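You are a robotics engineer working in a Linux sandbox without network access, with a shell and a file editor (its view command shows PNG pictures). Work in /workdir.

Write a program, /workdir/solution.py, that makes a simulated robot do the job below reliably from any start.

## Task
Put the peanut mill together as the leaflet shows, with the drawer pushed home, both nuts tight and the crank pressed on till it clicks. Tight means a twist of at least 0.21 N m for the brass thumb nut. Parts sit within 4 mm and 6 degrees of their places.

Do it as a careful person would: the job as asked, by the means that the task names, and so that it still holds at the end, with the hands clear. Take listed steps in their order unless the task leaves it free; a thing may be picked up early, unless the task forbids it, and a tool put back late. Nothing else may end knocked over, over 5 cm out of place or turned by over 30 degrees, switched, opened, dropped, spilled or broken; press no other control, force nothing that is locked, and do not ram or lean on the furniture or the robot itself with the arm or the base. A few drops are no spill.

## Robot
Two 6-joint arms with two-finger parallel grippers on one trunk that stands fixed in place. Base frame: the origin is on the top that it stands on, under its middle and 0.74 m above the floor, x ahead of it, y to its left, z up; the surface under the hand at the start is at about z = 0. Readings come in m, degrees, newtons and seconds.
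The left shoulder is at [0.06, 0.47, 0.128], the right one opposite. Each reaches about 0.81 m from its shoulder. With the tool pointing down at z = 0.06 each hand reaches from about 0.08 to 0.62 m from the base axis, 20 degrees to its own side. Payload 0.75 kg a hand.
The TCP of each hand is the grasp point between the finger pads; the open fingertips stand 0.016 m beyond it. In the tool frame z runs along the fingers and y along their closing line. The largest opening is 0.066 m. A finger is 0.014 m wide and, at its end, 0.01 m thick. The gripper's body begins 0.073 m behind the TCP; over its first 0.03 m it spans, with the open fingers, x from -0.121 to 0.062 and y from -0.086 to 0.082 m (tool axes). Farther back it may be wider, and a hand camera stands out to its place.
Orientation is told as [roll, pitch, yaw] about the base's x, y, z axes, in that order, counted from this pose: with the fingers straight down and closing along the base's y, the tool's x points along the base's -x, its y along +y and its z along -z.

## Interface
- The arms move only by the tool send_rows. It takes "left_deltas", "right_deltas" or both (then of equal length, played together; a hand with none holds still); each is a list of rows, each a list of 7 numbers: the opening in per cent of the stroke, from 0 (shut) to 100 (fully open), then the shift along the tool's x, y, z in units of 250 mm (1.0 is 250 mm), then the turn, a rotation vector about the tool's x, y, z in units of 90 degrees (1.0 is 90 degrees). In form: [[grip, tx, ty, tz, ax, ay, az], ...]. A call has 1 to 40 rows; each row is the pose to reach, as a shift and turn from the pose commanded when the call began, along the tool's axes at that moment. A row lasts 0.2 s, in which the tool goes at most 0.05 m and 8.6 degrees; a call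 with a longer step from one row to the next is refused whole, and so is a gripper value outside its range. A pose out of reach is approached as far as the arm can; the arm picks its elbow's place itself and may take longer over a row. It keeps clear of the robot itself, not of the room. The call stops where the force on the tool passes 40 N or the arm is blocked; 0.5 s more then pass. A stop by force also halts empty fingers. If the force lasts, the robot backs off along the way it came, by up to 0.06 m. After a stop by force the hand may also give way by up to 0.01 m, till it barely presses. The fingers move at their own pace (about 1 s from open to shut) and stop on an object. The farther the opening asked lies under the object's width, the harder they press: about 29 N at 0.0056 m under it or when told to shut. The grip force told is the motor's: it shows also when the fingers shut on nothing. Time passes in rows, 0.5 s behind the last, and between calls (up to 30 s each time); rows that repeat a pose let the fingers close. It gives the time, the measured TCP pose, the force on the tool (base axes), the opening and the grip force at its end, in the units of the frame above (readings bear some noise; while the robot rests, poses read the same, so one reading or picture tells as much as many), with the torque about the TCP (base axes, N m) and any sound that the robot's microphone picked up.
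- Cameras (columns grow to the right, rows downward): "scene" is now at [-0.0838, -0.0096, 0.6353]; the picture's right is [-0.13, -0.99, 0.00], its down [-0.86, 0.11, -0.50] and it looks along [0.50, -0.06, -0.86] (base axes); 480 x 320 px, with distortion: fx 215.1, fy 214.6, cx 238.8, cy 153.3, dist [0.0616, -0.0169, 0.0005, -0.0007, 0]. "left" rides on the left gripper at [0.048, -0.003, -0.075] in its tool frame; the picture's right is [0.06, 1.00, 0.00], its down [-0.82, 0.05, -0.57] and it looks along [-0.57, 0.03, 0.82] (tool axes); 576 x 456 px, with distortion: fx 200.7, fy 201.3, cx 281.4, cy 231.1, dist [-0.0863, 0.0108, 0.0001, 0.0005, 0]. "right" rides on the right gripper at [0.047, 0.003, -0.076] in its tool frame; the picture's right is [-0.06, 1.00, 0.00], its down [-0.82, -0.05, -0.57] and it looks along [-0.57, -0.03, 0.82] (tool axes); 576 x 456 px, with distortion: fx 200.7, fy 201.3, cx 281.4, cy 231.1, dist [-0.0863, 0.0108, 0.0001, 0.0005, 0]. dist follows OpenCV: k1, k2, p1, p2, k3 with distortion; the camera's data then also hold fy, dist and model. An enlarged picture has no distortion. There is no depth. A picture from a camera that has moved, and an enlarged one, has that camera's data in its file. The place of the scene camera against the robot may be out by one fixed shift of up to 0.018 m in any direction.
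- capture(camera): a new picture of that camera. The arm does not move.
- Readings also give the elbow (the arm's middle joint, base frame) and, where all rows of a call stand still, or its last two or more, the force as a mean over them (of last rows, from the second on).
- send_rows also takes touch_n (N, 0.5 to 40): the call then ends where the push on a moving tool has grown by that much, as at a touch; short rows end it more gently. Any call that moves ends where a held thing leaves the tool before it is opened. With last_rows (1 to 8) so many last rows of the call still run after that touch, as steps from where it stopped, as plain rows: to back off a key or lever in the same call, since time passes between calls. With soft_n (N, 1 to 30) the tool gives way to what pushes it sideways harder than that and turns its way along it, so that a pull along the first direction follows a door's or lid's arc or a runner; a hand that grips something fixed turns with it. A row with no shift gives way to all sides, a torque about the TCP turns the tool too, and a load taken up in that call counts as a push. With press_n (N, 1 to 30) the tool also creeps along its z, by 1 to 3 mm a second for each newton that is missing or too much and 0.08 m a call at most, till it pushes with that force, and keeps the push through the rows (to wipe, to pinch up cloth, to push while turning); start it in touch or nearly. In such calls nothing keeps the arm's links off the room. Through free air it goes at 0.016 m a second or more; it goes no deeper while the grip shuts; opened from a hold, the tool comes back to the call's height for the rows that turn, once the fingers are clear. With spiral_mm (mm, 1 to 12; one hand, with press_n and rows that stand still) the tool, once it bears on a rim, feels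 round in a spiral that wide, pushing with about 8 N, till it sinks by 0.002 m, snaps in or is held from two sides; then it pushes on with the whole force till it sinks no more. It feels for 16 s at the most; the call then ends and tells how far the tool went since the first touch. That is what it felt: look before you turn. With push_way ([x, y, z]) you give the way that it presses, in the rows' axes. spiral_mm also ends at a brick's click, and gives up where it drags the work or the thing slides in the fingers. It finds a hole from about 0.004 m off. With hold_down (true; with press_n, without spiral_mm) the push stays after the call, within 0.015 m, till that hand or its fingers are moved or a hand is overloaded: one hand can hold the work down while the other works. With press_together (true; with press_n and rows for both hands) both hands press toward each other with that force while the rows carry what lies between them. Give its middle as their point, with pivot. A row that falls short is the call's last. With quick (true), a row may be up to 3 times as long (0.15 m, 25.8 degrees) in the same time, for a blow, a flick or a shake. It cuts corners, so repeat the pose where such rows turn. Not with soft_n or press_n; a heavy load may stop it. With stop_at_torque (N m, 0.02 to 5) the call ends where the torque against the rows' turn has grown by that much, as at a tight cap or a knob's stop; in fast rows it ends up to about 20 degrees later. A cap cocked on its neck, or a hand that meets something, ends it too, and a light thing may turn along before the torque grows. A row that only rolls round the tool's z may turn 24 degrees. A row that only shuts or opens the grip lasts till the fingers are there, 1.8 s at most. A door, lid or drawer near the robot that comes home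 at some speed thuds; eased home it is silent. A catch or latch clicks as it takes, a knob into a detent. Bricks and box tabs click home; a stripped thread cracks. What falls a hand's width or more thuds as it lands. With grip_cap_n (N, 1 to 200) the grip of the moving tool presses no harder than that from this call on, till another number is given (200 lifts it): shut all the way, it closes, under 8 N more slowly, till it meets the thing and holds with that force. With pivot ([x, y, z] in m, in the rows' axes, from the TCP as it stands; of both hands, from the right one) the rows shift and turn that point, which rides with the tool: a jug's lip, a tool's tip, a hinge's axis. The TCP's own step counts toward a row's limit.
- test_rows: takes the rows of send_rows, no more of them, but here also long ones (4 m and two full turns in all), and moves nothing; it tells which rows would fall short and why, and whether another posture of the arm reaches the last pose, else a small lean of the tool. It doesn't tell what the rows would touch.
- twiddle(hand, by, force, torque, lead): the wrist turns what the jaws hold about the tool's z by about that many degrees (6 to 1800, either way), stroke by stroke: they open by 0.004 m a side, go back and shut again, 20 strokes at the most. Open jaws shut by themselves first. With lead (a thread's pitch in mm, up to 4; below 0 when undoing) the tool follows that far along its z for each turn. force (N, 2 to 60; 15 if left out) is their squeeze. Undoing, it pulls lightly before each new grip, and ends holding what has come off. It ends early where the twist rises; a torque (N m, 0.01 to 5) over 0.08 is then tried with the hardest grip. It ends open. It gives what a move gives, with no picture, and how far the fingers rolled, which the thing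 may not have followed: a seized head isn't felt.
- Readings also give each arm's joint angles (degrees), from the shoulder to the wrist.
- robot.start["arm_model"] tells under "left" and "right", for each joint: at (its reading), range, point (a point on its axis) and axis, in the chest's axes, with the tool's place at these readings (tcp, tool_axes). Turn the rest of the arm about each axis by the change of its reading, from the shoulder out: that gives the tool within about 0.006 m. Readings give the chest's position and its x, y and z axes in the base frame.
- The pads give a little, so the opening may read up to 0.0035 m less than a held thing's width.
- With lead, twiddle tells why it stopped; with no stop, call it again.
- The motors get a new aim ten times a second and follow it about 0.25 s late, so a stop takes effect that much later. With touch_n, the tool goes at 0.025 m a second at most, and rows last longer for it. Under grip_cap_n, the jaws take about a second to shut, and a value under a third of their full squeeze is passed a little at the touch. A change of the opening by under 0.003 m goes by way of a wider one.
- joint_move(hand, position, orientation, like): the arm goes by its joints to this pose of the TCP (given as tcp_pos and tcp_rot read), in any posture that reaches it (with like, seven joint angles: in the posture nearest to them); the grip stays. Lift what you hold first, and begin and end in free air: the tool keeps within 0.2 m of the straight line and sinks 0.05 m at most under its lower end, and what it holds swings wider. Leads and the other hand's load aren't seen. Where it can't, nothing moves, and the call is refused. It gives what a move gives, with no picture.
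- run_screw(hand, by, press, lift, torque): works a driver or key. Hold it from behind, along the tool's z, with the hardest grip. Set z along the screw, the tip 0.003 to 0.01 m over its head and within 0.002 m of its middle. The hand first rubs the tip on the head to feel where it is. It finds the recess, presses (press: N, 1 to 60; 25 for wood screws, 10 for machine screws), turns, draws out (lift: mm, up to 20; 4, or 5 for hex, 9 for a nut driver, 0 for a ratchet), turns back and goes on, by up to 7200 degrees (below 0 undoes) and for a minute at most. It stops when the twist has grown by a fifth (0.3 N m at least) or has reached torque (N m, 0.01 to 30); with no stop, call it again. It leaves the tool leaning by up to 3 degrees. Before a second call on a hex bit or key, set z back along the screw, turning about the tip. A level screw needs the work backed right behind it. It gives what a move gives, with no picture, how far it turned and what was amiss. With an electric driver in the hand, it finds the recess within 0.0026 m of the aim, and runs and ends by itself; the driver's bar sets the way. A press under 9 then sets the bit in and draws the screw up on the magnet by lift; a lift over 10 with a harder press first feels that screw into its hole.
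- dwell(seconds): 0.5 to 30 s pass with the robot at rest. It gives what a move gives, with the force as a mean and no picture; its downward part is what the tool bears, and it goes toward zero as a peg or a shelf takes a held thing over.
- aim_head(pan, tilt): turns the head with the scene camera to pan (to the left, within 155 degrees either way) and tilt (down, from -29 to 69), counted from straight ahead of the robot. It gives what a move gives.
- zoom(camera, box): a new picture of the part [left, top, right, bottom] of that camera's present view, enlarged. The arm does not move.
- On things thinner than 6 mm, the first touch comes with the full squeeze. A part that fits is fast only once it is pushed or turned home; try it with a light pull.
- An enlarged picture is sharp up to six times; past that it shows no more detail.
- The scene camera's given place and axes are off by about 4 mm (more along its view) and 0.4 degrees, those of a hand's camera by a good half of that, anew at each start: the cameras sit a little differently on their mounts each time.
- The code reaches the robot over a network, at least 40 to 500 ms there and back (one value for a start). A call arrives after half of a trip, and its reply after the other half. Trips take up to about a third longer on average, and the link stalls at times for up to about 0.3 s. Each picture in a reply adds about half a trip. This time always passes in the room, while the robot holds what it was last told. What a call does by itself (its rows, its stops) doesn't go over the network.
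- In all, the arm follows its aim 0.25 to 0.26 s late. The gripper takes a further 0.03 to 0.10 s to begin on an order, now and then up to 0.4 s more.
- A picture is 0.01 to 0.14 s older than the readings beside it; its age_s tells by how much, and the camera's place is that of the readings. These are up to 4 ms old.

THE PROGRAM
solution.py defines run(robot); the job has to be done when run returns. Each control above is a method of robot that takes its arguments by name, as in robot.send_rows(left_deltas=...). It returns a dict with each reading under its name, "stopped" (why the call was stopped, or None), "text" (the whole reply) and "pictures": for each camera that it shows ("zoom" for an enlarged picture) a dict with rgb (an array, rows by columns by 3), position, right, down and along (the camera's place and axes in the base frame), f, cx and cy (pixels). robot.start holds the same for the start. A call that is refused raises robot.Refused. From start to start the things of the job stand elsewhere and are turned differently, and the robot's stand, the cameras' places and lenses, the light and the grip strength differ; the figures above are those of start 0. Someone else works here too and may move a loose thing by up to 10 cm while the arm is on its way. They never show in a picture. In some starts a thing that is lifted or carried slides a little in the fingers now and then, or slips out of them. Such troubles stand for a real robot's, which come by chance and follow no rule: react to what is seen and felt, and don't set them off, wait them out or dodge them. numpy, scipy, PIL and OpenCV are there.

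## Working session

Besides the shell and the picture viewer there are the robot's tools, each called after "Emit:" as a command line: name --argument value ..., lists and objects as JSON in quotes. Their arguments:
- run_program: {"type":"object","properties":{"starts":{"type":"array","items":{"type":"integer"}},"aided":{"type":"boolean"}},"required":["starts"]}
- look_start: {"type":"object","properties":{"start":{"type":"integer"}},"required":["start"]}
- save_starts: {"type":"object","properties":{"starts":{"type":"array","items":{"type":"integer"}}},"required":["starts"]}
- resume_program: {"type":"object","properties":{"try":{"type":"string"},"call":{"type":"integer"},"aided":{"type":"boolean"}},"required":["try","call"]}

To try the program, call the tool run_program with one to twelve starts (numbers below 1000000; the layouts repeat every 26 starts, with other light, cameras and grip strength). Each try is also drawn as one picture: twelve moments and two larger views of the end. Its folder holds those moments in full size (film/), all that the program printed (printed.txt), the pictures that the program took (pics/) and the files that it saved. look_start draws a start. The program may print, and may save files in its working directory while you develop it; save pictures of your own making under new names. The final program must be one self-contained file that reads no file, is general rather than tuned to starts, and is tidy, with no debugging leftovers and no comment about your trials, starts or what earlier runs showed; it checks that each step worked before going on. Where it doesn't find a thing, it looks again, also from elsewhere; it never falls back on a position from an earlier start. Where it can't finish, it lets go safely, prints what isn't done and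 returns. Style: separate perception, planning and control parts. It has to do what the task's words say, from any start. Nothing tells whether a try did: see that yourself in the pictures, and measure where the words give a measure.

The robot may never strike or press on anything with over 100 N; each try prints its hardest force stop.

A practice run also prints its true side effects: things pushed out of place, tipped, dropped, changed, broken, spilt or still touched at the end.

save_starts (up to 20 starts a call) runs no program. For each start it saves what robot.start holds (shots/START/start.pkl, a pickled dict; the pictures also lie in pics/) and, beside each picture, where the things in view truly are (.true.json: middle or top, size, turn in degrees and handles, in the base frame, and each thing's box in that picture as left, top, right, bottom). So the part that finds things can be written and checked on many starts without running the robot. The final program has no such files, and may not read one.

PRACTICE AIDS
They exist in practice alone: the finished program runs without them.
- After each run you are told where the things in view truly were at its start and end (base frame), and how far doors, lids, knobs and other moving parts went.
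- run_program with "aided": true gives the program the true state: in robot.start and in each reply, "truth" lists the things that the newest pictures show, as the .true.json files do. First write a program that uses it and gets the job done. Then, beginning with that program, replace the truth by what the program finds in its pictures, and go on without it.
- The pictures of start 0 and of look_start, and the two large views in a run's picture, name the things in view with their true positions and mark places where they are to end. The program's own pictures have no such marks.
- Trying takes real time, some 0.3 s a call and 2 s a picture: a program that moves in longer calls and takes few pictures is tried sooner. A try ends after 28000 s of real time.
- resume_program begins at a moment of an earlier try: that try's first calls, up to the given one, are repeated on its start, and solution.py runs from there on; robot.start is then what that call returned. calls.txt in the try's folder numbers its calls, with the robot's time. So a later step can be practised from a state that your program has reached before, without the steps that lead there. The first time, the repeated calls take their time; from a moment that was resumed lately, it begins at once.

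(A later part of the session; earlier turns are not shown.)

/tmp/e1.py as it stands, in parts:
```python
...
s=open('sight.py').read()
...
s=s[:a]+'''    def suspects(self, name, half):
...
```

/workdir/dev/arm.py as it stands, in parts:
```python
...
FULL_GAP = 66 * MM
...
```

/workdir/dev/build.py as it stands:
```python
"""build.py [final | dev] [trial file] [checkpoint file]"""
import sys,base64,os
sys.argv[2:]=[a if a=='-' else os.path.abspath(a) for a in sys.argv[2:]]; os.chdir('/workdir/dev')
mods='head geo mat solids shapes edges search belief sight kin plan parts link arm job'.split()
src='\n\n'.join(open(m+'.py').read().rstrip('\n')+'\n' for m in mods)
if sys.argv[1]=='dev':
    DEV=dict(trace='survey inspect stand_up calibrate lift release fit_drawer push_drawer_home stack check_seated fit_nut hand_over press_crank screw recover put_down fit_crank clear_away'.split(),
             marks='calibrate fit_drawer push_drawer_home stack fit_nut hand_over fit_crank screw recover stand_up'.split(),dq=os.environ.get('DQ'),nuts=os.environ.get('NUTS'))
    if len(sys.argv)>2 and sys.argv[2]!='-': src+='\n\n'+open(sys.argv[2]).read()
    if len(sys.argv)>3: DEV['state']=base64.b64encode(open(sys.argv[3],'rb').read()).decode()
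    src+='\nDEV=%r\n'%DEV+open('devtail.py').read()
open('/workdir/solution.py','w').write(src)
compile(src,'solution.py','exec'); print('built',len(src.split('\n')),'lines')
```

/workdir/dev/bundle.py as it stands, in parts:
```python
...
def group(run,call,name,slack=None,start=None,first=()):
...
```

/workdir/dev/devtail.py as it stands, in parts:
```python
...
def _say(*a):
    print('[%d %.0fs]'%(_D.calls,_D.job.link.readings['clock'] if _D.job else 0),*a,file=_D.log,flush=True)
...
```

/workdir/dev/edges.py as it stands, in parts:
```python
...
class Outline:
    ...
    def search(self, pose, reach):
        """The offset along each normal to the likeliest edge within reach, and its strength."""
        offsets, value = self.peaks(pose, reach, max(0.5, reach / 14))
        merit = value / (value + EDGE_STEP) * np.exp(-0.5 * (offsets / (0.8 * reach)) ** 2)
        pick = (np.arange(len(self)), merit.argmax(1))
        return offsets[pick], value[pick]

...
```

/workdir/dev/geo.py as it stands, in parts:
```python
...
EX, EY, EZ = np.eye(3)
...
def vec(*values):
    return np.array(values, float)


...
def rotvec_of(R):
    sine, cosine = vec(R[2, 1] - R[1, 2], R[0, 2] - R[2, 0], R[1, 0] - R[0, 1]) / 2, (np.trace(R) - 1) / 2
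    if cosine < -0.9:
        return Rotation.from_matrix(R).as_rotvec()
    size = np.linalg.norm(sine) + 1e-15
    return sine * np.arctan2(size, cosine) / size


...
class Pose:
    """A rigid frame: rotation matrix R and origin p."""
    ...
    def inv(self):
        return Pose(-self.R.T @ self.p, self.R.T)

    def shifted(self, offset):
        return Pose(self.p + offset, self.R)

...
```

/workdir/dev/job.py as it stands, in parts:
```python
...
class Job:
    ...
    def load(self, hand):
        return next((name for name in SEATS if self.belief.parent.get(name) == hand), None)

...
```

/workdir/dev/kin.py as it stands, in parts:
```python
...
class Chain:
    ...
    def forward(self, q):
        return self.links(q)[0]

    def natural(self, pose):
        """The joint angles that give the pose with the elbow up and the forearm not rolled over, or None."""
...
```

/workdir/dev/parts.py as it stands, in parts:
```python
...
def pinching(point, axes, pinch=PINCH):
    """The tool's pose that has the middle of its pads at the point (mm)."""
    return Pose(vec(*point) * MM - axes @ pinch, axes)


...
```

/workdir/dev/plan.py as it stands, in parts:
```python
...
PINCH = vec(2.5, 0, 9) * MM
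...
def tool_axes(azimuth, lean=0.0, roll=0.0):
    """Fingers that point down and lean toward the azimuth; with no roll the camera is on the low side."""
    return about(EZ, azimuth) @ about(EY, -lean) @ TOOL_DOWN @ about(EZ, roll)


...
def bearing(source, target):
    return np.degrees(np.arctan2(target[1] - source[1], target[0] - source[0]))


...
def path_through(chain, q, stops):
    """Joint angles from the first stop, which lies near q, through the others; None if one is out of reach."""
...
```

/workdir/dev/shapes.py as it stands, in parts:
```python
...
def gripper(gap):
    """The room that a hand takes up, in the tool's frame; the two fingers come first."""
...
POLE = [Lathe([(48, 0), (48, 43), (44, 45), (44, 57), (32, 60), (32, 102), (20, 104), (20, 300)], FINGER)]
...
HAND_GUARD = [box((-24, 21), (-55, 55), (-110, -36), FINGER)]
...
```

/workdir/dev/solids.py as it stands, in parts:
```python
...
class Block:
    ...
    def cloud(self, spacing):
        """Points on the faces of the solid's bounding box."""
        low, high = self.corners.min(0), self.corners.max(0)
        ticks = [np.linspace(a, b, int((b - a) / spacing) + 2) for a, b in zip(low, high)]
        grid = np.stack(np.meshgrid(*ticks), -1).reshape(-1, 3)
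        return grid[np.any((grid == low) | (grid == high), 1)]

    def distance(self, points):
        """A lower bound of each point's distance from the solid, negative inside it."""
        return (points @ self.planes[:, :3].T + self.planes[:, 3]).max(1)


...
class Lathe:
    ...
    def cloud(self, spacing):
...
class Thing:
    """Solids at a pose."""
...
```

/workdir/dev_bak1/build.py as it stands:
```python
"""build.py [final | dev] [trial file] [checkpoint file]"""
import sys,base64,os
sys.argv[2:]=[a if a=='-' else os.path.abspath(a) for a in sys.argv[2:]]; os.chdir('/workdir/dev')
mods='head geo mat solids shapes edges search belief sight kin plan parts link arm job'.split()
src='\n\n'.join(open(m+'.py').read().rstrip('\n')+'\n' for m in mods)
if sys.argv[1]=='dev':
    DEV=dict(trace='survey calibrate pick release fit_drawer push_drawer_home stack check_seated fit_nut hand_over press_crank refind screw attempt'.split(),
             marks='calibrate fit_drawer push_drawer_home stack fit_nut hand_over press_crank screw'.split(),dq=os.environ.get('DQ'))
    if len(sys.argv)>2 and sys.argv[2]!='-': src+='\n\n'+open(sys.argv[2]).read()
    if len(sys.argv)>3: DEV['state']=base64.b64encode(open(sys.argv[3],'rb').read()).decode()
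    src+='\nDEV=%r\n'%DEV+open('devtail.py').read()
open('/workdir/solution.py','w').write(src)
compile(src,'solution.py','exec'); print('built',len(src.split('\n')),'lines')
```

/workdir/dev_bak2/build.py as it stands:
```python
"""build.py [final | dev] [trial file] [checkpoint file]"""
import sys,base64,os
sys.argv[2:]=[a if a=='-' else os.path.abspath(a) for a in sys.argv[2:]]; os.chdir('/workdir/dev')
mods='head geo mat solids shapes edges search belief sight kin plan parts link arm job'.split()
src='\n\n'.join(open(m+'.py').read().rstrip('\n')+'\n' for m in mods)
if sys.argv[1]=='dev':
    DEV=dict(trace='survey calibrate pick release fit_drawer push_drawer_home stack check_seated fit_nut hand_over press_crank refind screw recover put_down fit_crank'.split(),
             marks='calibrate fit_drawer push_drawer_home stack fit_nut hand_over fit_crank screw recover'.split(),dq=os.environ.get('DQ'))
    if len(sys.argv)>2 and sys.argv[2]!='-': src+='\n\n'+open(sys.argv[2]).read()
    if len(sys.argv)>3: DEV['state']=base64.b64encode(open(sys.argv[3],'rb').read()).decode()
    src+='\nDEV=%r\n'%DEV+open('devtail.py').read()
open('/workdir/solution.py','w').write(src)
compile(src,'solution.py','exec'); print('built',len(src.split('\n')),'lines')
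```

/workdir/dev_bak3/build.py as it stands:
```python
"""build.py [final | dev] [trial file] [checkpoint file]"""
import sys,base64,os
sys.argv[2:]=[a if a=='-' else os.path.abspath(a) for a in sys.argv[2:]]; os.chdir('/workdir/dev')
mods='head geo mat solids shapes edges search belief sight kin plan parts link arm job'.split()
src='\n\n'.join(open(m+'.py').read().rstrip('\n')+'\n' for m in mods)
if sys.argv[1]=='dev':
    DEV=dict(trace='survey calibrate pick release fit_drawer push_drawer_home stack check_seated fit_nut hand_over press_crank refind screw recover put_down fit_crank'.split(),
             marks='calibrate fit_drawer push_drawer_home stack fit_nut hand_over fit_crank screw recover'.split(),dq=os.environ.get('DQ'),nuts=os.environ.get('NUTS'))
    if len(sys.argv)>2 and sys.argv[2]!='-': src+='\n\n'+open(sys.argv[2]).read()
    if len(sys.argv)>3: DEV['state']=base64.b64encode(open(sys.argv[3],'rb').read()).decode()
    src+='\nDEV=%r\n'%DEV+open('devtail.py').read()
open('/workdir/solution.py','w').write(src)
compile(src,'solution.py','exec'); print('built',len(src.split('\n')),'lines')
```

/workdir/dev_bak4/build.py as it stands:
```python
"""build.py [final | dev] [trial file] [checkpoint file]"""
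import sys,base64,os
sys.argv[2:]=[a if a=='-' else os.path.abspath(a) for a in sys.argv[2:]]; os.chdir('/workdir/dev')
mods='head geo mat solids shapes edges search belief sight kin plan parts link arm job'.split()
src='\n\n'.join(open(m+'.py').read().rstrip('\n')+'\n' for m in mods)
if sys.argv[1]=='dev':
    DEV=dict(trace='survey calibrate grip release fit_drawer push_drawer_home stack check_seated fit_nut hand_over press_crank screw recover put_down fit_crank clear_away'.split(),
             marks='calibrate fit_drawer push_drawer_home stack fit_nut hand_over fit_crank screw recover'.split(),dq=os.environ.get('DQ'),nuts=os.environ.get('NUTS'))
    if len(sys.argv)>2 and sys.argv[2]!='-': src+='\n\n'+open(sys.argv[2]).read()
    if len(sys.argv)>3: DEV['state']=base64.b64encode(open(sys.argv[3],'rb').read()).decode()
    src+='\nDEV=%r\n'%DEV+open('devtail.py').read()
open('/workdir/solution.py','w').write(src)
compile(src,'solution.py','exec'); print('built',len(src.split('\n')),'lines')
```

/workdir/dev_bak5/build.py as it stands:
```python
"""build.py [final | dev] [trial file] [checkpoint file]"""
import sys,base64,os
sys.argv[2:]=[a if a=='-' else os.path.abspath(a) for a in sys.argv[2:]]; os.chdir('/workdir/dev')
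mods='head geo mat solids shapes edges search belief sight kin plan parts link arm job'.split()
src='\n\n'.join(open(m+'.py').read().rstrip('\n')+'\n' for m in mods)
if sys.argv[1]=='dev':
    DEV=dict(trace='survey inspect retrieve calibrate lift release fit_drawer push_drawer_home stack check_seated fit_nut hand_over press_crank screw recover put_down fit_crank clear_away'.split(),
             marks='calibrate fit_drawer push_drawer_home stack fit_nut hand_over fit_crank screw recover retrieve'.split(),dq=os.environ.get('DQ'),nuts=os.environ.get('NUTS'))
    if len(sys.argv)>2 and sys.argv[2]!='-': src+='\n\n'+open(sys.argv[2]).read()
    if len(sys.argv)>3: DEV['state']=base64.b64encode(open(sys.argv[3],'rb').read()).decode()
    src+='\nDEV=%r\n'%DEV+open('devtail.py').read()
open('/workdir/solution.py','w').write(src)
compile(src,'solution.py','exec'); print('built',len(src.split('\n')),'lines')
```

```bash
cd /workdir; cat > /tmp/tr2.py <<'E'
def trial(robot):
    import re
    job=Job(robot); hand='right'; arm=job.arms[hand]; out=[]
    origin=arm.chain.forward(arm.aim).inv(); _say('az',*['%4d'%a for a in range(-180,180,15)])
    for y,gap,z in ((0,.044,15),(0,.036,15),(0,.066,15),(-.03,.044,15),(0,.044,30)):
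        line=[]
        for az in range(-180,180,15):
            poses=[pinching((d,y*1000,z),tool_axes(az),PINCH*EZ) for d in 130-np.arange(36)*2]
            pre=arm.chain.natural(poses[0]) is not None and path_through(arm.chain,arm.angles,[arm.chain.forward(arm.angles),poses[0].shifted(vec(.03,0,.05))])
            if not pre: line.append('   -'); continue
            pre=[arm.chain.forward(pre[int(k)]) for k in np.linspace(0,len(pre)-1,5)[1:]]
            rows=[np.r_[100*gap/FULL_GAP,(origin*p).p/.25,rotvec_of((origin*p).R)/(np.pi/2)].tolist() for p in pre+poses]
            t=robot.test_rows(right_deltas=rows)['text']; m=re.search(r'\(row (\d+): ([^;]*);',t)
            k=int(m.group(1))-5 if m else 36
            line.append('%4d'%(130-2*(k-1)) if not m or 'body' in m.group(2) else '   j')
            if m and k>0 and 'body' in m.group(2): out.append(((poses[k-1].p,poses[k-1].R),(poses[k].p,poses[k].R),gap,True))
        _say(y,gap,z); _say('  ',*line)
    _pk.dump(out,open('probe.pkl','wb'))
E
python3 dev/build.py dev /tmp/tr2.py
```

```text
built 2240 lines
```

Emit:
run_program --starts '[0]' --aided true

```text
start 0: the program ran to its end; ended at 56 s after 120 calls; force stops 0; side effects: none; picture: runs/038_start0/film.png
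truly, at the start (base frame, m): peanut mill body middle [0.223, 0.069, 0.063], turned -90.0 degrees; mill drawer middle [0.256, 0.291, 0.027], turned -88.0 degrees; grinding ring middle [0.053, -0.169, 0.015], turned -88.0 degrees; grinding spindle middle [0.157, -0.315, 0.063], turned -88.0 degrees; mill hopper middle [0.253, -0.221, 0.032], turned -88.0 degrees; hopper cover middle [0.152, -0.195, 0.017], turned -88.0 degrees; brass thumb nut middle [0.138, 0.319, 0.013], turned -88.0 degrees; brass thumb nut middle [0.14, 0.255, 0.013], turned -88.0 degrees; mill crank middle [0.065, -0.286, 0.031], turned -88.0 degrees; finished pastry roll middle [0.465, 0.44, 0.014], turned -87.0 degrees; small brown tray middle [0.495, 0.44, 0.011], turned -90.0 degrees; finished pastry roll middle [0.523, 0.44, 0.014], turned -94.0 degrees; peanut mill leaflet middle [0.507, -0.04, 0.133], turned -92.0 degrees; mill parts tray middle [0.153, -0.235, 0.017], turned -88.0 degrees; drawer tray middle [0.224, 0.289, 0.007], turned -88.0 degrees; large pastry sheet middle [0.444, -0.42, 0.016]
truly, at the end (base frame, m): peanut mill body middle [0.223, 0.069, 0.063], turned -90.0 degrees; mill drawer middle [0.256, 0.291, 0.027], turned -88.0 degrees; grinding ring middle [0.053, -0.169, 0.015], turned -88.0 degrees; grinding spindle middle [0.157, -0.315, 0.063], turned -88.0 degrees; mill hopper middle [0.253, -0.221, 0.032], turned -88.0 degrees; hopper cover middle [0.152, -0.195, 0.017], turned -88.0 degrees; brass thumb nut middle [0.138, 0.319, 0.013], turned -88.0 degrees; brass thumb nut middle [0.14, 0.255, 0.013], turned -88.0 degrees; mill crank middle [0.065, -0.286, 0.031], turned -88.0 degrees; finished pastry roll middle [0.465, 0.44, 0.014], turned -87.0 degrees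; small brown tray middle [0.495, 0.44, 0.011], turned -90.0 degrees; finished pastry roll middle [0.523, 0.44, 0.014], turned -94.0 degrees; peanut mill leaflet middle [0.507, -0.04, 0.133], turned -92.0 degrees; mill parts tray middle [0.153, -0.235, 0.017], turned -88.0 degrees; drawer tray middle [0.224, 0.289, 0.007], turned -88.0 degrees; large pastry sheet middle [0.444, -0.42, 0.016]
```

```bash
cd /workdir; d=$(ls -d runs/*_start0 | tail -1); echo $d; cut -c1-170 $d/log.txt | grep -av "test_rows" | tail -14; cat > /tmp/e.py <<'E'
import sys; sys.path.insert(0,"/workdir/dev"); from off import *
D=[(Pose(*a),g) for a,b,g,p in pickle.load(open(sys.argv[1]+'/probe.pkl','rb'))]
pl=Thing(POLE,Pose()).cloud(.004)
for P,g in D:
    if g==.044 and abs(P.p[1])<.001 and P.p[2]<.03: print(round(bearing(P.R[:,0],(0,0))),round(P.p[0]*1000),[round(1000*s.distance(P.inv()(pl)).min()) for s in gripper(g)+HAND_GUARD])
E
python3 /tmp/e.py $d
```

```text
runs/038_start0
[0 0s] az -180 -165 -150 -135 -120 -105  -90  -75  -60  -45  -30  -15    0   15   30   45   60   75   90  105  120  135  150  165
[0 0s] 0 0.044 15
[0 0s]     126    j    j    j    j    j   98   98   94   84   68   70   74   72   68   78   94   98   98   98   94   84   70  112
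[0 0s] 0 0.036 15
[0 0s]     126    j    j    j    j    j   98   98   94   84   68   70   74   72   68   78   94   98   98   98   94   84   70  112
[0 0s] 0 0.066 15
[0 0s]     126    j    j    j    j    j   98   98   94   84   68   70   74   72   68   78   94   98   98   98   94   84   70  112
[0 0s] -0.03 0.044 15
[0 0s]     116    j    j    j    j    j   96   90   72   60   66   72   70   66   80   90   96   96   94   92   72   72  106  122
[0 0s] 0 0.044 30
[0 0s]     120    j    j    j    j    j   92   92   92   82   68   60   68   66   64   76   92   92   92   92   94   82   68  108
[0 0s] === checkpoint 0 end offsets [0. 0. 0. 0. 0. 0.] [0. 0. 0. 0. 0. 0.]
[0 0s] real time 107
-180 126 [56, 56, 57, 99, 46, -15, 59, 54]
-90 98 [7, 71, -10, 33, 41, 39, 31, 2]
-75 98 [4, 69, -9, 32, 39, 46, 28, 2]
-60 94 [-1, 61, -6, 27, 41, 52, 21, 2]
-45 84 [-4, 43, 6, 5, 45, 60, 10, 2]
-30 68 [-8, 19, 6, -13, 45, 60, 4, 2]
-15 70 [0, 13, 15, -13, 47, 67, 13, 3]
0 74 [10, 10, 21, -13, 51, 71, 19, 9]
15 72 [14, 2, 17, -13, 47, 67, 15, 5]
30 68 [19, -8, 6, -13, 45, 60, 4, 2]
45 78 [38, -8, 2, 1, 44, 56, 6, 1]
60 94 [61, -1, -6, 27, 41, 52, 21, 2]
75 98 [69, 4, -9, 32, 39, 46, 28, 2]
90 98 [71, 7, -10, 33, 41, 39, 31, 2]
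105 98 [70, 4, -9, 33, 38, 35, 28, 2]
120 94 [62, 0, -6, 34, 24, 21, 21, 1]
135 84 [43, -2, 6, 37, 4, 7, 10, 1]
150 70 [21, -5, 8, 38, 0, -13, 6, 2]
165 112 [44, 39, 43, 81, 31, -17, 41, 36]
```

```bash
cd /workdir; ls; ls dev; wc -l dev/{head,geo,mat,solids,shapes,edges,search,belief,sight,kin,plan,parts,link,arm,job,devtail}.py
```

```text
dev
dev_bak1
dev_bak2
dev_bak3
dev_bak4
dev_bak5
lg
mont.py
pics
runs
shots
solution.py
start0
arm.py
base0.py
belief.py
build.py
bundle.py
cal_body.py
cal_dr.py
cal_fing.py
cal_parts.py
calib.py
devtail.py
dry.py
dv.py
edges.py
fake.py
geo.py
head.py
job.py
kin.py
link.py
mat.py
off.py
parts.py
plan.py
search.py
shapes.py
sight.py
solids.py
sub.py
t_search.py
trial_topple.py
    21 dev/head.py
    85 dev/geo.py
    49 dev/mat.py
   143 dev/solids.py
    92 dev/shapes.py
   252 dev/edges.py
   111 dev/search.py
   104 dev/belief.py
   122 dev/sight.py
    58 dev/kin.py
   195 dev/plan.py
   137 dev/parts.py
    35 dev/link.py
   171 dev/arm.py
   479 dev/job.py
   135 dev/devtail.py
  2189 total
```

```bash
cd /workdir/dev; cat head.py plan.py parts.py
```

```text
"""Put the peanut mill together as its leaflet shows.

Perception fits the outlines of the parts to the pictures and keeps one Kalman filter over the parts,
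the cameras and the arms' errors. Planning picks grasps and paths that are in reach and clear of
everything else. Control moves the soft joints with their friction allowed for. The job checks every
step by sight or feel and repeats it where it has not worked.
"""
from contextlib import suppress
from dataclasses import dataclass
from functools import cached_property

import cv2
import numpy as np
from scipy.spatial import ConvexHull
from scipy.spatial.transform import Rotation

HANDS = ("left", "right")


class Trouble(Exception):
    """A step did not work."""
# ----------------------------------------------------------------------------
# Planning: paths, clearance and grasps
# ----------------------------------------------------------------------------
ROW_TIME = 0.2
SAG_ROOM = 18 * MM
AWKWARD = 12.0
SHARED_AREA = vec(0.06, -0.06), vec(0.16, 0.06)
PINCH = vec(2.5, 0, 9) * MM
DETOURS = [(0.0, 1), (0.07, 1), (0.07, 0), (0.14, 1), (0.14, 0)]


def tool_axes(azimuth, lean=0.0, roll=0.0):
    """Fingers that point down and lean toward the azimuth; with no roll the camera is on the low side."""
    return about(EZ, azimuth) @ about(EY, -lean) @ TOOL_DOWN @ about(EZ, roll)


def cheapest(options):
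    return min(options, key=lambda option: option[0])


def bearing(source, target):
    return np.degrees(np.arctan2(target[1] - source[1], target[0] - source[0]))


def straight_path(chain, q, goal, speed, goal_angles=None):
    """Joint angles, one set for each row, that take the tool along a straight line and ease in and out."""
    start = chain.forward(q)
    end = chain.inverse(goal, q) if goal_angles is None else goal_angles
    if end is None:
        raise Trouble("a pose is out of reach")
    length = max(np.linalg.norm(goal.p - start.p), 0.2 * np.abs(end - q).max())
    count = int(1.3 * length / (speed * ROW_TIME)) + 2
    path = []
    for t in np.arange(1, count + 1) / count:
        share = 0.4 * t + 0.3 * (1 - np.cos(np.pi * t))
        between = q + share * (end - q)
        R = chain.forward(between).R
        along = unit(start.R[:, 2] + share * (goal.R[:, 2] - start.R[:, 2]))
        angles = chain.inverse(Pose(start.p + share * (goal.p - start.p), rot_between(R[:, 2], along) @ R), between)
        path.append(between if angles is None or np.abs(angles - between).max() > 0.8 else angles)
    return path


def path_through(chain, q, stops):
    """Joint angles from the first stop, which lies near q, through the others; None if one is out of reach."""
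    angles = [chain.inverse(stops[0], q)] + [chain.natural(stop) for stop in stops[1:]]
    if any(stop is None for stop in angles):
        return None
    path = angles[:1]
    for stop, end in zip(stops[1:], angles[1:]):
        path += straight_path(chain, path[-1], stop, 0.13, end)
    return path


class Planner:
    """Judges poses of a hand against the arm's reach and against everything that is known to stand around."""

    def __init__(self, sight):
        self.sight, self.belief, self.chains = sight, sight.belief, sight.link.chains
        feet, guards = ([Thing(solids, Pose(chain.shoulder * vec(1, 1, 0))) for chain in self.chains.values()]
                        for solids in (ARM_FOOT, FOOT_GUARD))
        self.fixtures = np.concatenate([thing.cloud(10 * MM) for thing in (Thing(POLE, Pose()), *feet)])
        self.guards = np.concatenate([thing.cloud(10 * MM) for thing in guards])
        self.failed_grasps = []

    def obstacles(self, *without):
        return np.concatenate([self.fixtures] + [thing.cloud(8 * MM) for thing in self.sight.things(*without)])

    @staticmethod
    def clearance(solids, pose, obstacles):
        """How far the solids at that pose stay from the points, up to 30 mm."""
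        local, room = pose.inv()(obstacles).T.copy(), 30 * MM
        for solid in solids:
            low, high = solid.corners.min(0)[:, None] - room, solid.corners.max(0)[:, None] + room
            room = solid.distance(local[:, np.all((local > low) & (local < high), 0)].T).min(initial=room)
        return room

    def strain(self, hand, pose):
        """A cost that grows toward the limits of the arm's reach and toward a straight wrist."""
        q = self.chains[hand].natural(pose)
        if q is None:
            return np.inf
        elbow, forearm, wrist, roll = np.abs(np.degrees(q[2:]))
        excess = vec((55 - elbow) / 15, (elbow - 150) / 15, (forearm - 60) / 30, (22 - wrist) / 10, (roll - 150) / 10)
        return np.sum(np.maximum(excess, 0) ** 2)

    def cost(self, hand, poses, gap, obstacles):
        """How awkward it is for the hand to take these poses. The fingers may come closer than the rest of it."""
        solids, total = gripper(gap), 0.0
        for pose in poses:
            heights = [pose(solid.corners)[:, 2].min() for solid in solids]
            room = min(self.clearance(solids[:2], pose, obstacles) + 8 * MM, 3 * min(heights[:2]) + 5 * MM,
                       self.clearance(solids[2:], pose, obstacles), min(heights[2:]) - 15 * MM,
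                       2 * self.clearance(HAND_GUARD, pose, self.guards))
            total += self.strain(hand, pose) + (max(0.0, 20 * MM - room) / (7 * MM)) ** 2
        return total

    def viewpoint(self, hand, point):
        """A pose from which the hand's camera looks down at the point."""
        shoulder = self.chains[hand].shoulder
        azimuth, back = bearing(shoulder, point), min(np.linalg.norm((point - shoulder)[:2]) - 0.2, 0.06)
        return Pose(point * vec(1, 1, 0) + about(EZ, azimuth) @ vec(-back, 0, 0.19), tool_axes(azimuth, 5))

    def grasp_cost(self, hand, grasp, part, obstacles):
        tool = part * grasp.tool
        failures = sum(apart(tool, failed) < 18 * MM for failed in self.failed_grasps)
        return grasp.penalty + 3 * failures + self.cost(
            hand, [tool, backed_off(tool, grasp.standoff)], grasp.opening, obstacles)

    def best_grasp(self, hand, name, part, later_cost=lambda grasp: 0.0):
        """The cost of the least awkward way to take the part at that pose, and that way."""
        obstacles = self.obstacles(hand, name)
        return cheapest((later_cost(grasp) + self.grasp_cost(hand, grasp, part, obstacles), grasp)
                        for grasp in grasps_for(name))

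    def bare_spots(self, name):
        """Spots of the table that both hands reach and where there is room for a part, each after its drawback."""
        (x0, y0), (x1, y1) = SHARED_AREA
        view, obstacles = self.sight.survey("scene", SHARED_AREA), self.obstacles(name, *HANDS)
        disc, spots = level_steps(np.linspace(-22, 22, 7) * MM)[:, :3], []
        for spot in (Pose((x, y, 0)) for x in np.arange(x0, x1, 0.01) for y in np.arange(y0, y1, 0.015)):
            room = np.linalg.norm(obstacles[obstacles[:, 2] < 0.06, :2] - spot.p[:2], axis=1).min()
            bare = view.has_colour(view.project(spot(disc)), WALNUT).mean()
            spots.append((max(0.0, 55 * MM - room) / (5 * MM) + 30 * (1 - bare) + abs(spot.p[1]) / (7 * MM), spot))
        return sorted(spots, key=lambda pair: pair[0])[:5]

    def meeting_place(self, name, giver, grasp, taker):
        """The pose in which a hand puts down a part, held with that grasp, for the taker."""
        obstacles, options = self.obstacles(name, *HANDS), []
        for drawback, spot in self.bare_spots(name):
            taking = self.best_grasp(taker, name, spot, regrasp_cost)[0]
            for place in (upright(spot.p, yaw) for yaw in range(0, 360, 15)):
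                options.append((drawback + taking + self.grasp_cost(giver, grasp, place, obstacles), place))
        return cheapest(options)[1]

    def way_to_right(self, name):
        """The hand and the grasp with which to stand a fallen part up, and the pose in which to put it down."""
        part, spots, options = self.belief.pose(name), self.bare_spots(name)[:3], []
        obstacles = self.obstacles(name, *HANDS)
        ways = [(self.grasp_cost(hand, grasp, part, obstacles), hand, grasp, attitude)
                for hand in HANDS for grasp, attitude in righting_grasps(name, part)]
        for taking, hand, grasp, attitude in sorted(ways, key=lambda way: way[0])[:5]:
            standing = resting(SHAPES[name].solids, attitude).pose
            for place in (upright(spot.p, yaw) * standing for _, spot in spots for yaw in range(0, 360, 20)):
                options.append((taking + self.grasp_cost(hand, grasp, place, obstacles), hand, grasp, place))
        cost, *way = cheapest(options)
        if cost > 2 * AWKWARD:
            raise Trouble(f"the {name} has fallen where it cannot be taken")
        return way

    def drawer_pitch(self, hand, tool_in_drawer):
        """The least awkward pitch at which to bring in the drawer, held in that way, and its cost."""
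        mill, obstacles = self.belief.pose("body"), self.obstacles(hand, "drawer")
        front = [Block(solid.cloud(10 * MM) / MM, UNKNOWN) for solid in (DRAWER[0], DRAWER[-1])]
        rated = []
        for pitch in (0, 15, 28, 40):
            poses = [mill * drawer_entry(level, pitch) for level in vec(10, 0, -10, -18, -26) * MM]
            room = min(self.clearance(front, pose, self.fixtures) for pose in poses)
            holding = self.cost(hand, [pose * tool_in_drawer for pose in poses[::2]], 0.0, obstacles)
            rated.append((pitch / 20 + (max(0.0, 10 * MM - room) / (3 * MM)) ** 2 + holding, pitch))
        return min(rated)

    def way_to_push(self, hand, short):
        """The least awkward side, azimuth and lean at which to push the drawer that last stretch."""
        mill, obstacles = self.belief.pose("body"), self.obstacles(hand, "drawer")
        ways = [(side, azimuth, lean) for side in (1, -1) for azimuth in (0, -15, 15, 30) for lean in (20, 10, 0, -10)]
        return min(ways, key=lambda way: (20 - way[2]) / 40 + self.cost(
            hand, [mill * drawer_push(distance, *way) for distance in (short + 8 * MM, short / 2, 0)], 0.0, obstacles))

    def route(self, hand, goal, gap, load=None):
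        """Joint angles that take the hand up and across to a place over the goal, clear of everything."""
        chain, q = self.chains[hand], self.belief.angles[hand] + self.belief.joint_error(hand)
        start = chain.forward(q)
        solids, obstacles = gripper(gap), self.obstacles(hand, load)
        if load is not None:
            solids = solids + [Block(start.inv()(self.sight.thing(load).cloud(20 * MM)) / MM, UNKNOWN)]
        roomiest = (-np.inf, None)
        for detour, turn_early in DETOURS:
            for height in min(start.p[2], goal.p[2]) + np.r_[-1, np.arange(0, 0.25, 0.015)]:
                stops = [Pose(np.r_[pose.p[:2], max(pose.p[2], height)], pose.R)
                         for pose in (start, goal.shifted(SAG_ROOM * EZ))]
                if detour:
                    stops.insert(1, Pose((stops[0].p + stops[1].p) / 2 + detour * EX, stops[turn_early].R))
                across = path_through(chain, q, stops)
                if across is None:
                    break
                rooms = [self.clearance(solids, chain.forward(angles), obstacles) for angles in across]
                path = (straight_path(chain, q, stops[0], 0.1) if stops[0].p[2] > start.p[2] else []) + across[1:]
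                if min(rooms) >= max(4 * MM, min(25 * MM, rooms[0] - 3 * MM, rooms[-1] - 3 * MM)):
                    return path
                if min(rooms) > roomiest[0] + 1 * MM:
                    roomiest = min(rooms), path
        if roomiest[0] < 4 * MM:
            raise Trouble(f"there is no free way for the {hand} hand")
        return roomiest[1]
# ----------------------------------------------------------------------------
# Planning: how each part is held and where it goes
# ----------------------------------------------------------------------------
@dataclass
class Grasp:
    """A hand's pose in the part's frame, the opening to come with, and how wide the part is there."""
    tool: Pose
    opening: float
    width: float
    standoff: float
    penalty: float = 0.0


@dataclass
class Seat:
    """A part's place in the mill's frame, and its way there.

    It is brought to the level `hover`, has to find its way at each of the `entries`, and runs along its `guides`.
    """
    place: Pose
    hover: float
    entries: tuple
    guides: tuple


def seat_at(place, hover, entries, guides=()):
    return Seat(Pose(vec(*place) * MM), hover * MM, tuple(vec(*entries) * MM), guides)


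SEATS = {"drawer": seat_at((-56.1, 0, 14), 10, [0]),
         "ring": seat_at((0, 0, 74), 99, [81.1]),
         "spindle": seat_at((0, 0, 76), 143, [125.2], ["ring"]),
         "hopper": seat_at((0, 0, 96), 212, [110]),
         "near nut": seat_at((0, STUD_Y, 100.3), 128, [110], ["hopper"]),
         "far nut": seat_at((0, -STUD_Y, 100.3), 128, [110], ["hopper"]),
         "cover": seat_at((0, 0, 145), 212, [194, 178], ["hopper", "spindle"]),
         "crank": seat_at((0, 0, 178), 212, [194], ["cover", "spindle"])}
MOUTH, SLOT_HEIGHT, DRAWER_BACK = -55 * MM, 47 * MM, vec(97, 0, 40) * MM


def pinching(point, axes, pinch=PINCH):
    """The tool's pose that has the middle of its pads at the point (mm)."""
    return Pose(vec(*point) * MM - axes @ pinch, axes)


def grasps_for(name):
    """The ways to take a part that stands upright."""
    circle = range(0, 360, 15)
    if name == "drawer":
        return [Grasp(pinching((22, side * 38.3, 30), tool_axes(0, lean)), 30 * MM, 3.4 * MM, 50 * MM,
                      0.3 * (side < 0) + lean / 60) for side in (1, -1) for lean in (0, 12, 24)]
    if name == "ring":
        return [Grasp(pinching((0, 0, 19), tool_axes(turn, 25)), FULL_GAP, 56 * MM, 45 * MM) for turn in circle]
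    if name == "spindle":
        return [Grasp(pinching((0, 0, 58), tool_axes(turn, 30)), 50 * MM, 18 * MM, 55 * MM) for turn in circle]
    if name == "hopper":
        return [Grasp(pinching(about(EZ, turn) @ vec(-41, 0, 44), tool_axes(turn, 16, -90)), 28 * MM, 6 * MM,
                      50 * MM) for turn in circle]
    if name == "cover":
        return [Grasp(pinching((0, 0, 21.5), tool_axes(turn, 30)), 56 * MM, 30 * MM, 45 * MM) for turn in circle]
    if name == "crank":
        return [Grasp(pinching((0, 0, 13), tool_axes(90, 20)), 50 * MM, 25.8 * MM, 45 * MM)]
    return [nut_grasp(turn, lean) for lean in (0, -12, -22) for turn in circle]


def nut_grasp(turn, lean=0):
    """Only a grasp from straight above serves for screwing; a leaning one gets a nut out of a tight corner."""
    return Grasp(pinching((0, 0, 15), tool_axes(turn, lean), PINCH * EZ), 44 * MM, 27.6 * MM, 45 * MM, abs(lean) / 20)


def regrasp_cost(grasp):
    """A nut that is held with a lean has to be put down and taken anew."""
    return 7.0 * (grasp.penalty > 0)


def righting_grasps(name, part):
    """The ways to take the spindle or a nut that has fallen over, each with the attitude in which to put it down.

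    The fingers close along a level line and swing about it. A nut needs less than a right angle: it tips the rest.
    """
    usual, up = grasps_for(name)[0], part.R[2]
    heights, swing = ((58, 42, 74, 90), 110) if name == "spindle" else ((12,), 77)
    floor = Thing(SHAPES[name].solids, part).cloud(5 * MM)[:, 2].min()
    points = [height * EZ + up * max(0.0, 13 - (part(height * MM * EZ)[2] - floor) / MM) for height in heights]
    turns = range(0, 360, 45) if part.lean > 160 else [bearing(up, (0, 0))]
    return [(Grasp(pinching(point, tool_axes(turn, part.lean - back, roll)), usual.width + 18 * MM, usual.width, 45 * MM),
             about(EY, max(0.0, part.lean - swing)) @ about(EZ, -turn))
            for point in points for turn in turns for back, roll in ((22, 0), (32, 0), (35, 180), (45, 180))]


def backed_off(tool, distance):
    return tool.shifted(-distance * tool.R[:, 2])


def tool_for(place, tool_in_part, azimuth=None):
    """The tool's pose that puts the part at the place; a round part is turned so as to give the azimuth."""
    tool = place * tool_in_part
    if azimuth is None:
        return tool
    turn = about(place.R[:, 2], azimuth - bearing(tool.R[:, 0], (0, 0)))
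    return Pose(place.p + turn @ (tool.p - place.p), turn @ tool.R)


def drawer_entry(level, pitch):
    """The drawer's pose in the mill's frame with the top of its back that far outside the mouth.

    It enters with its knob raised by `pitch` degrees, which clears the pole, and is level once it is well inside.
    """
    tilt = np.radians(pitch) * np.clip(1 + level / (26 * MM), 0, 1)
    height = DRAWER_BACK[2] * np.cos(tilt)
    slack = SLOT_HEIGHT - height + min(level, 0) * np.tan(tilt)
    back = vec(MOUTH - level, 0, SEATS["drawer"].place.p[2] + min(slack / 2, 3.2 * MM) + height)
    return Pose(back, rot(tilt * EY)) * Pose(-DRAWER_BACK)


def drawer_push(short, side, azimuth, lean):
    """The shut hand's pose in the mill's frame at the drawer's front, with the drawer that far short of home.

    It bears on one side of the knob. It has the given lean near the pole, and leans back as it nears the mill.
    """
    axes = tool_axes(azimuth, np.interp(short, (5 * MM, 50 * MM), (20, lean)))
    return SEATS["drawer"].place.shifted(-short * EX) * pinching((-16.6, side * 26, 38), axes)


def level_of(name, pose):
    """How far a part at that pose in the mill's frame has come along its way in; the level falls as it goes."""
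    return MOUTH - pose(DRAWER_BACK)[0] if name == "drawer" else pose.p[2]


def fallen(name, pose):
    """Where a part ends if it leaves the fingers at that pose in the mill's frame and is over its place."""
    return pose if name == "drawer" else Pose(np.r_[pose.p[:2], SEATS[name].place.p[2]], pose.R)


def off_line(name, pose):
    """How far a part at that pose in the mill's frame is beside its way in."""
    return np.linalg.norm(np.delete(pose.p - SEATS[name].place.p, 0 if name == "drawer" else 2))
```

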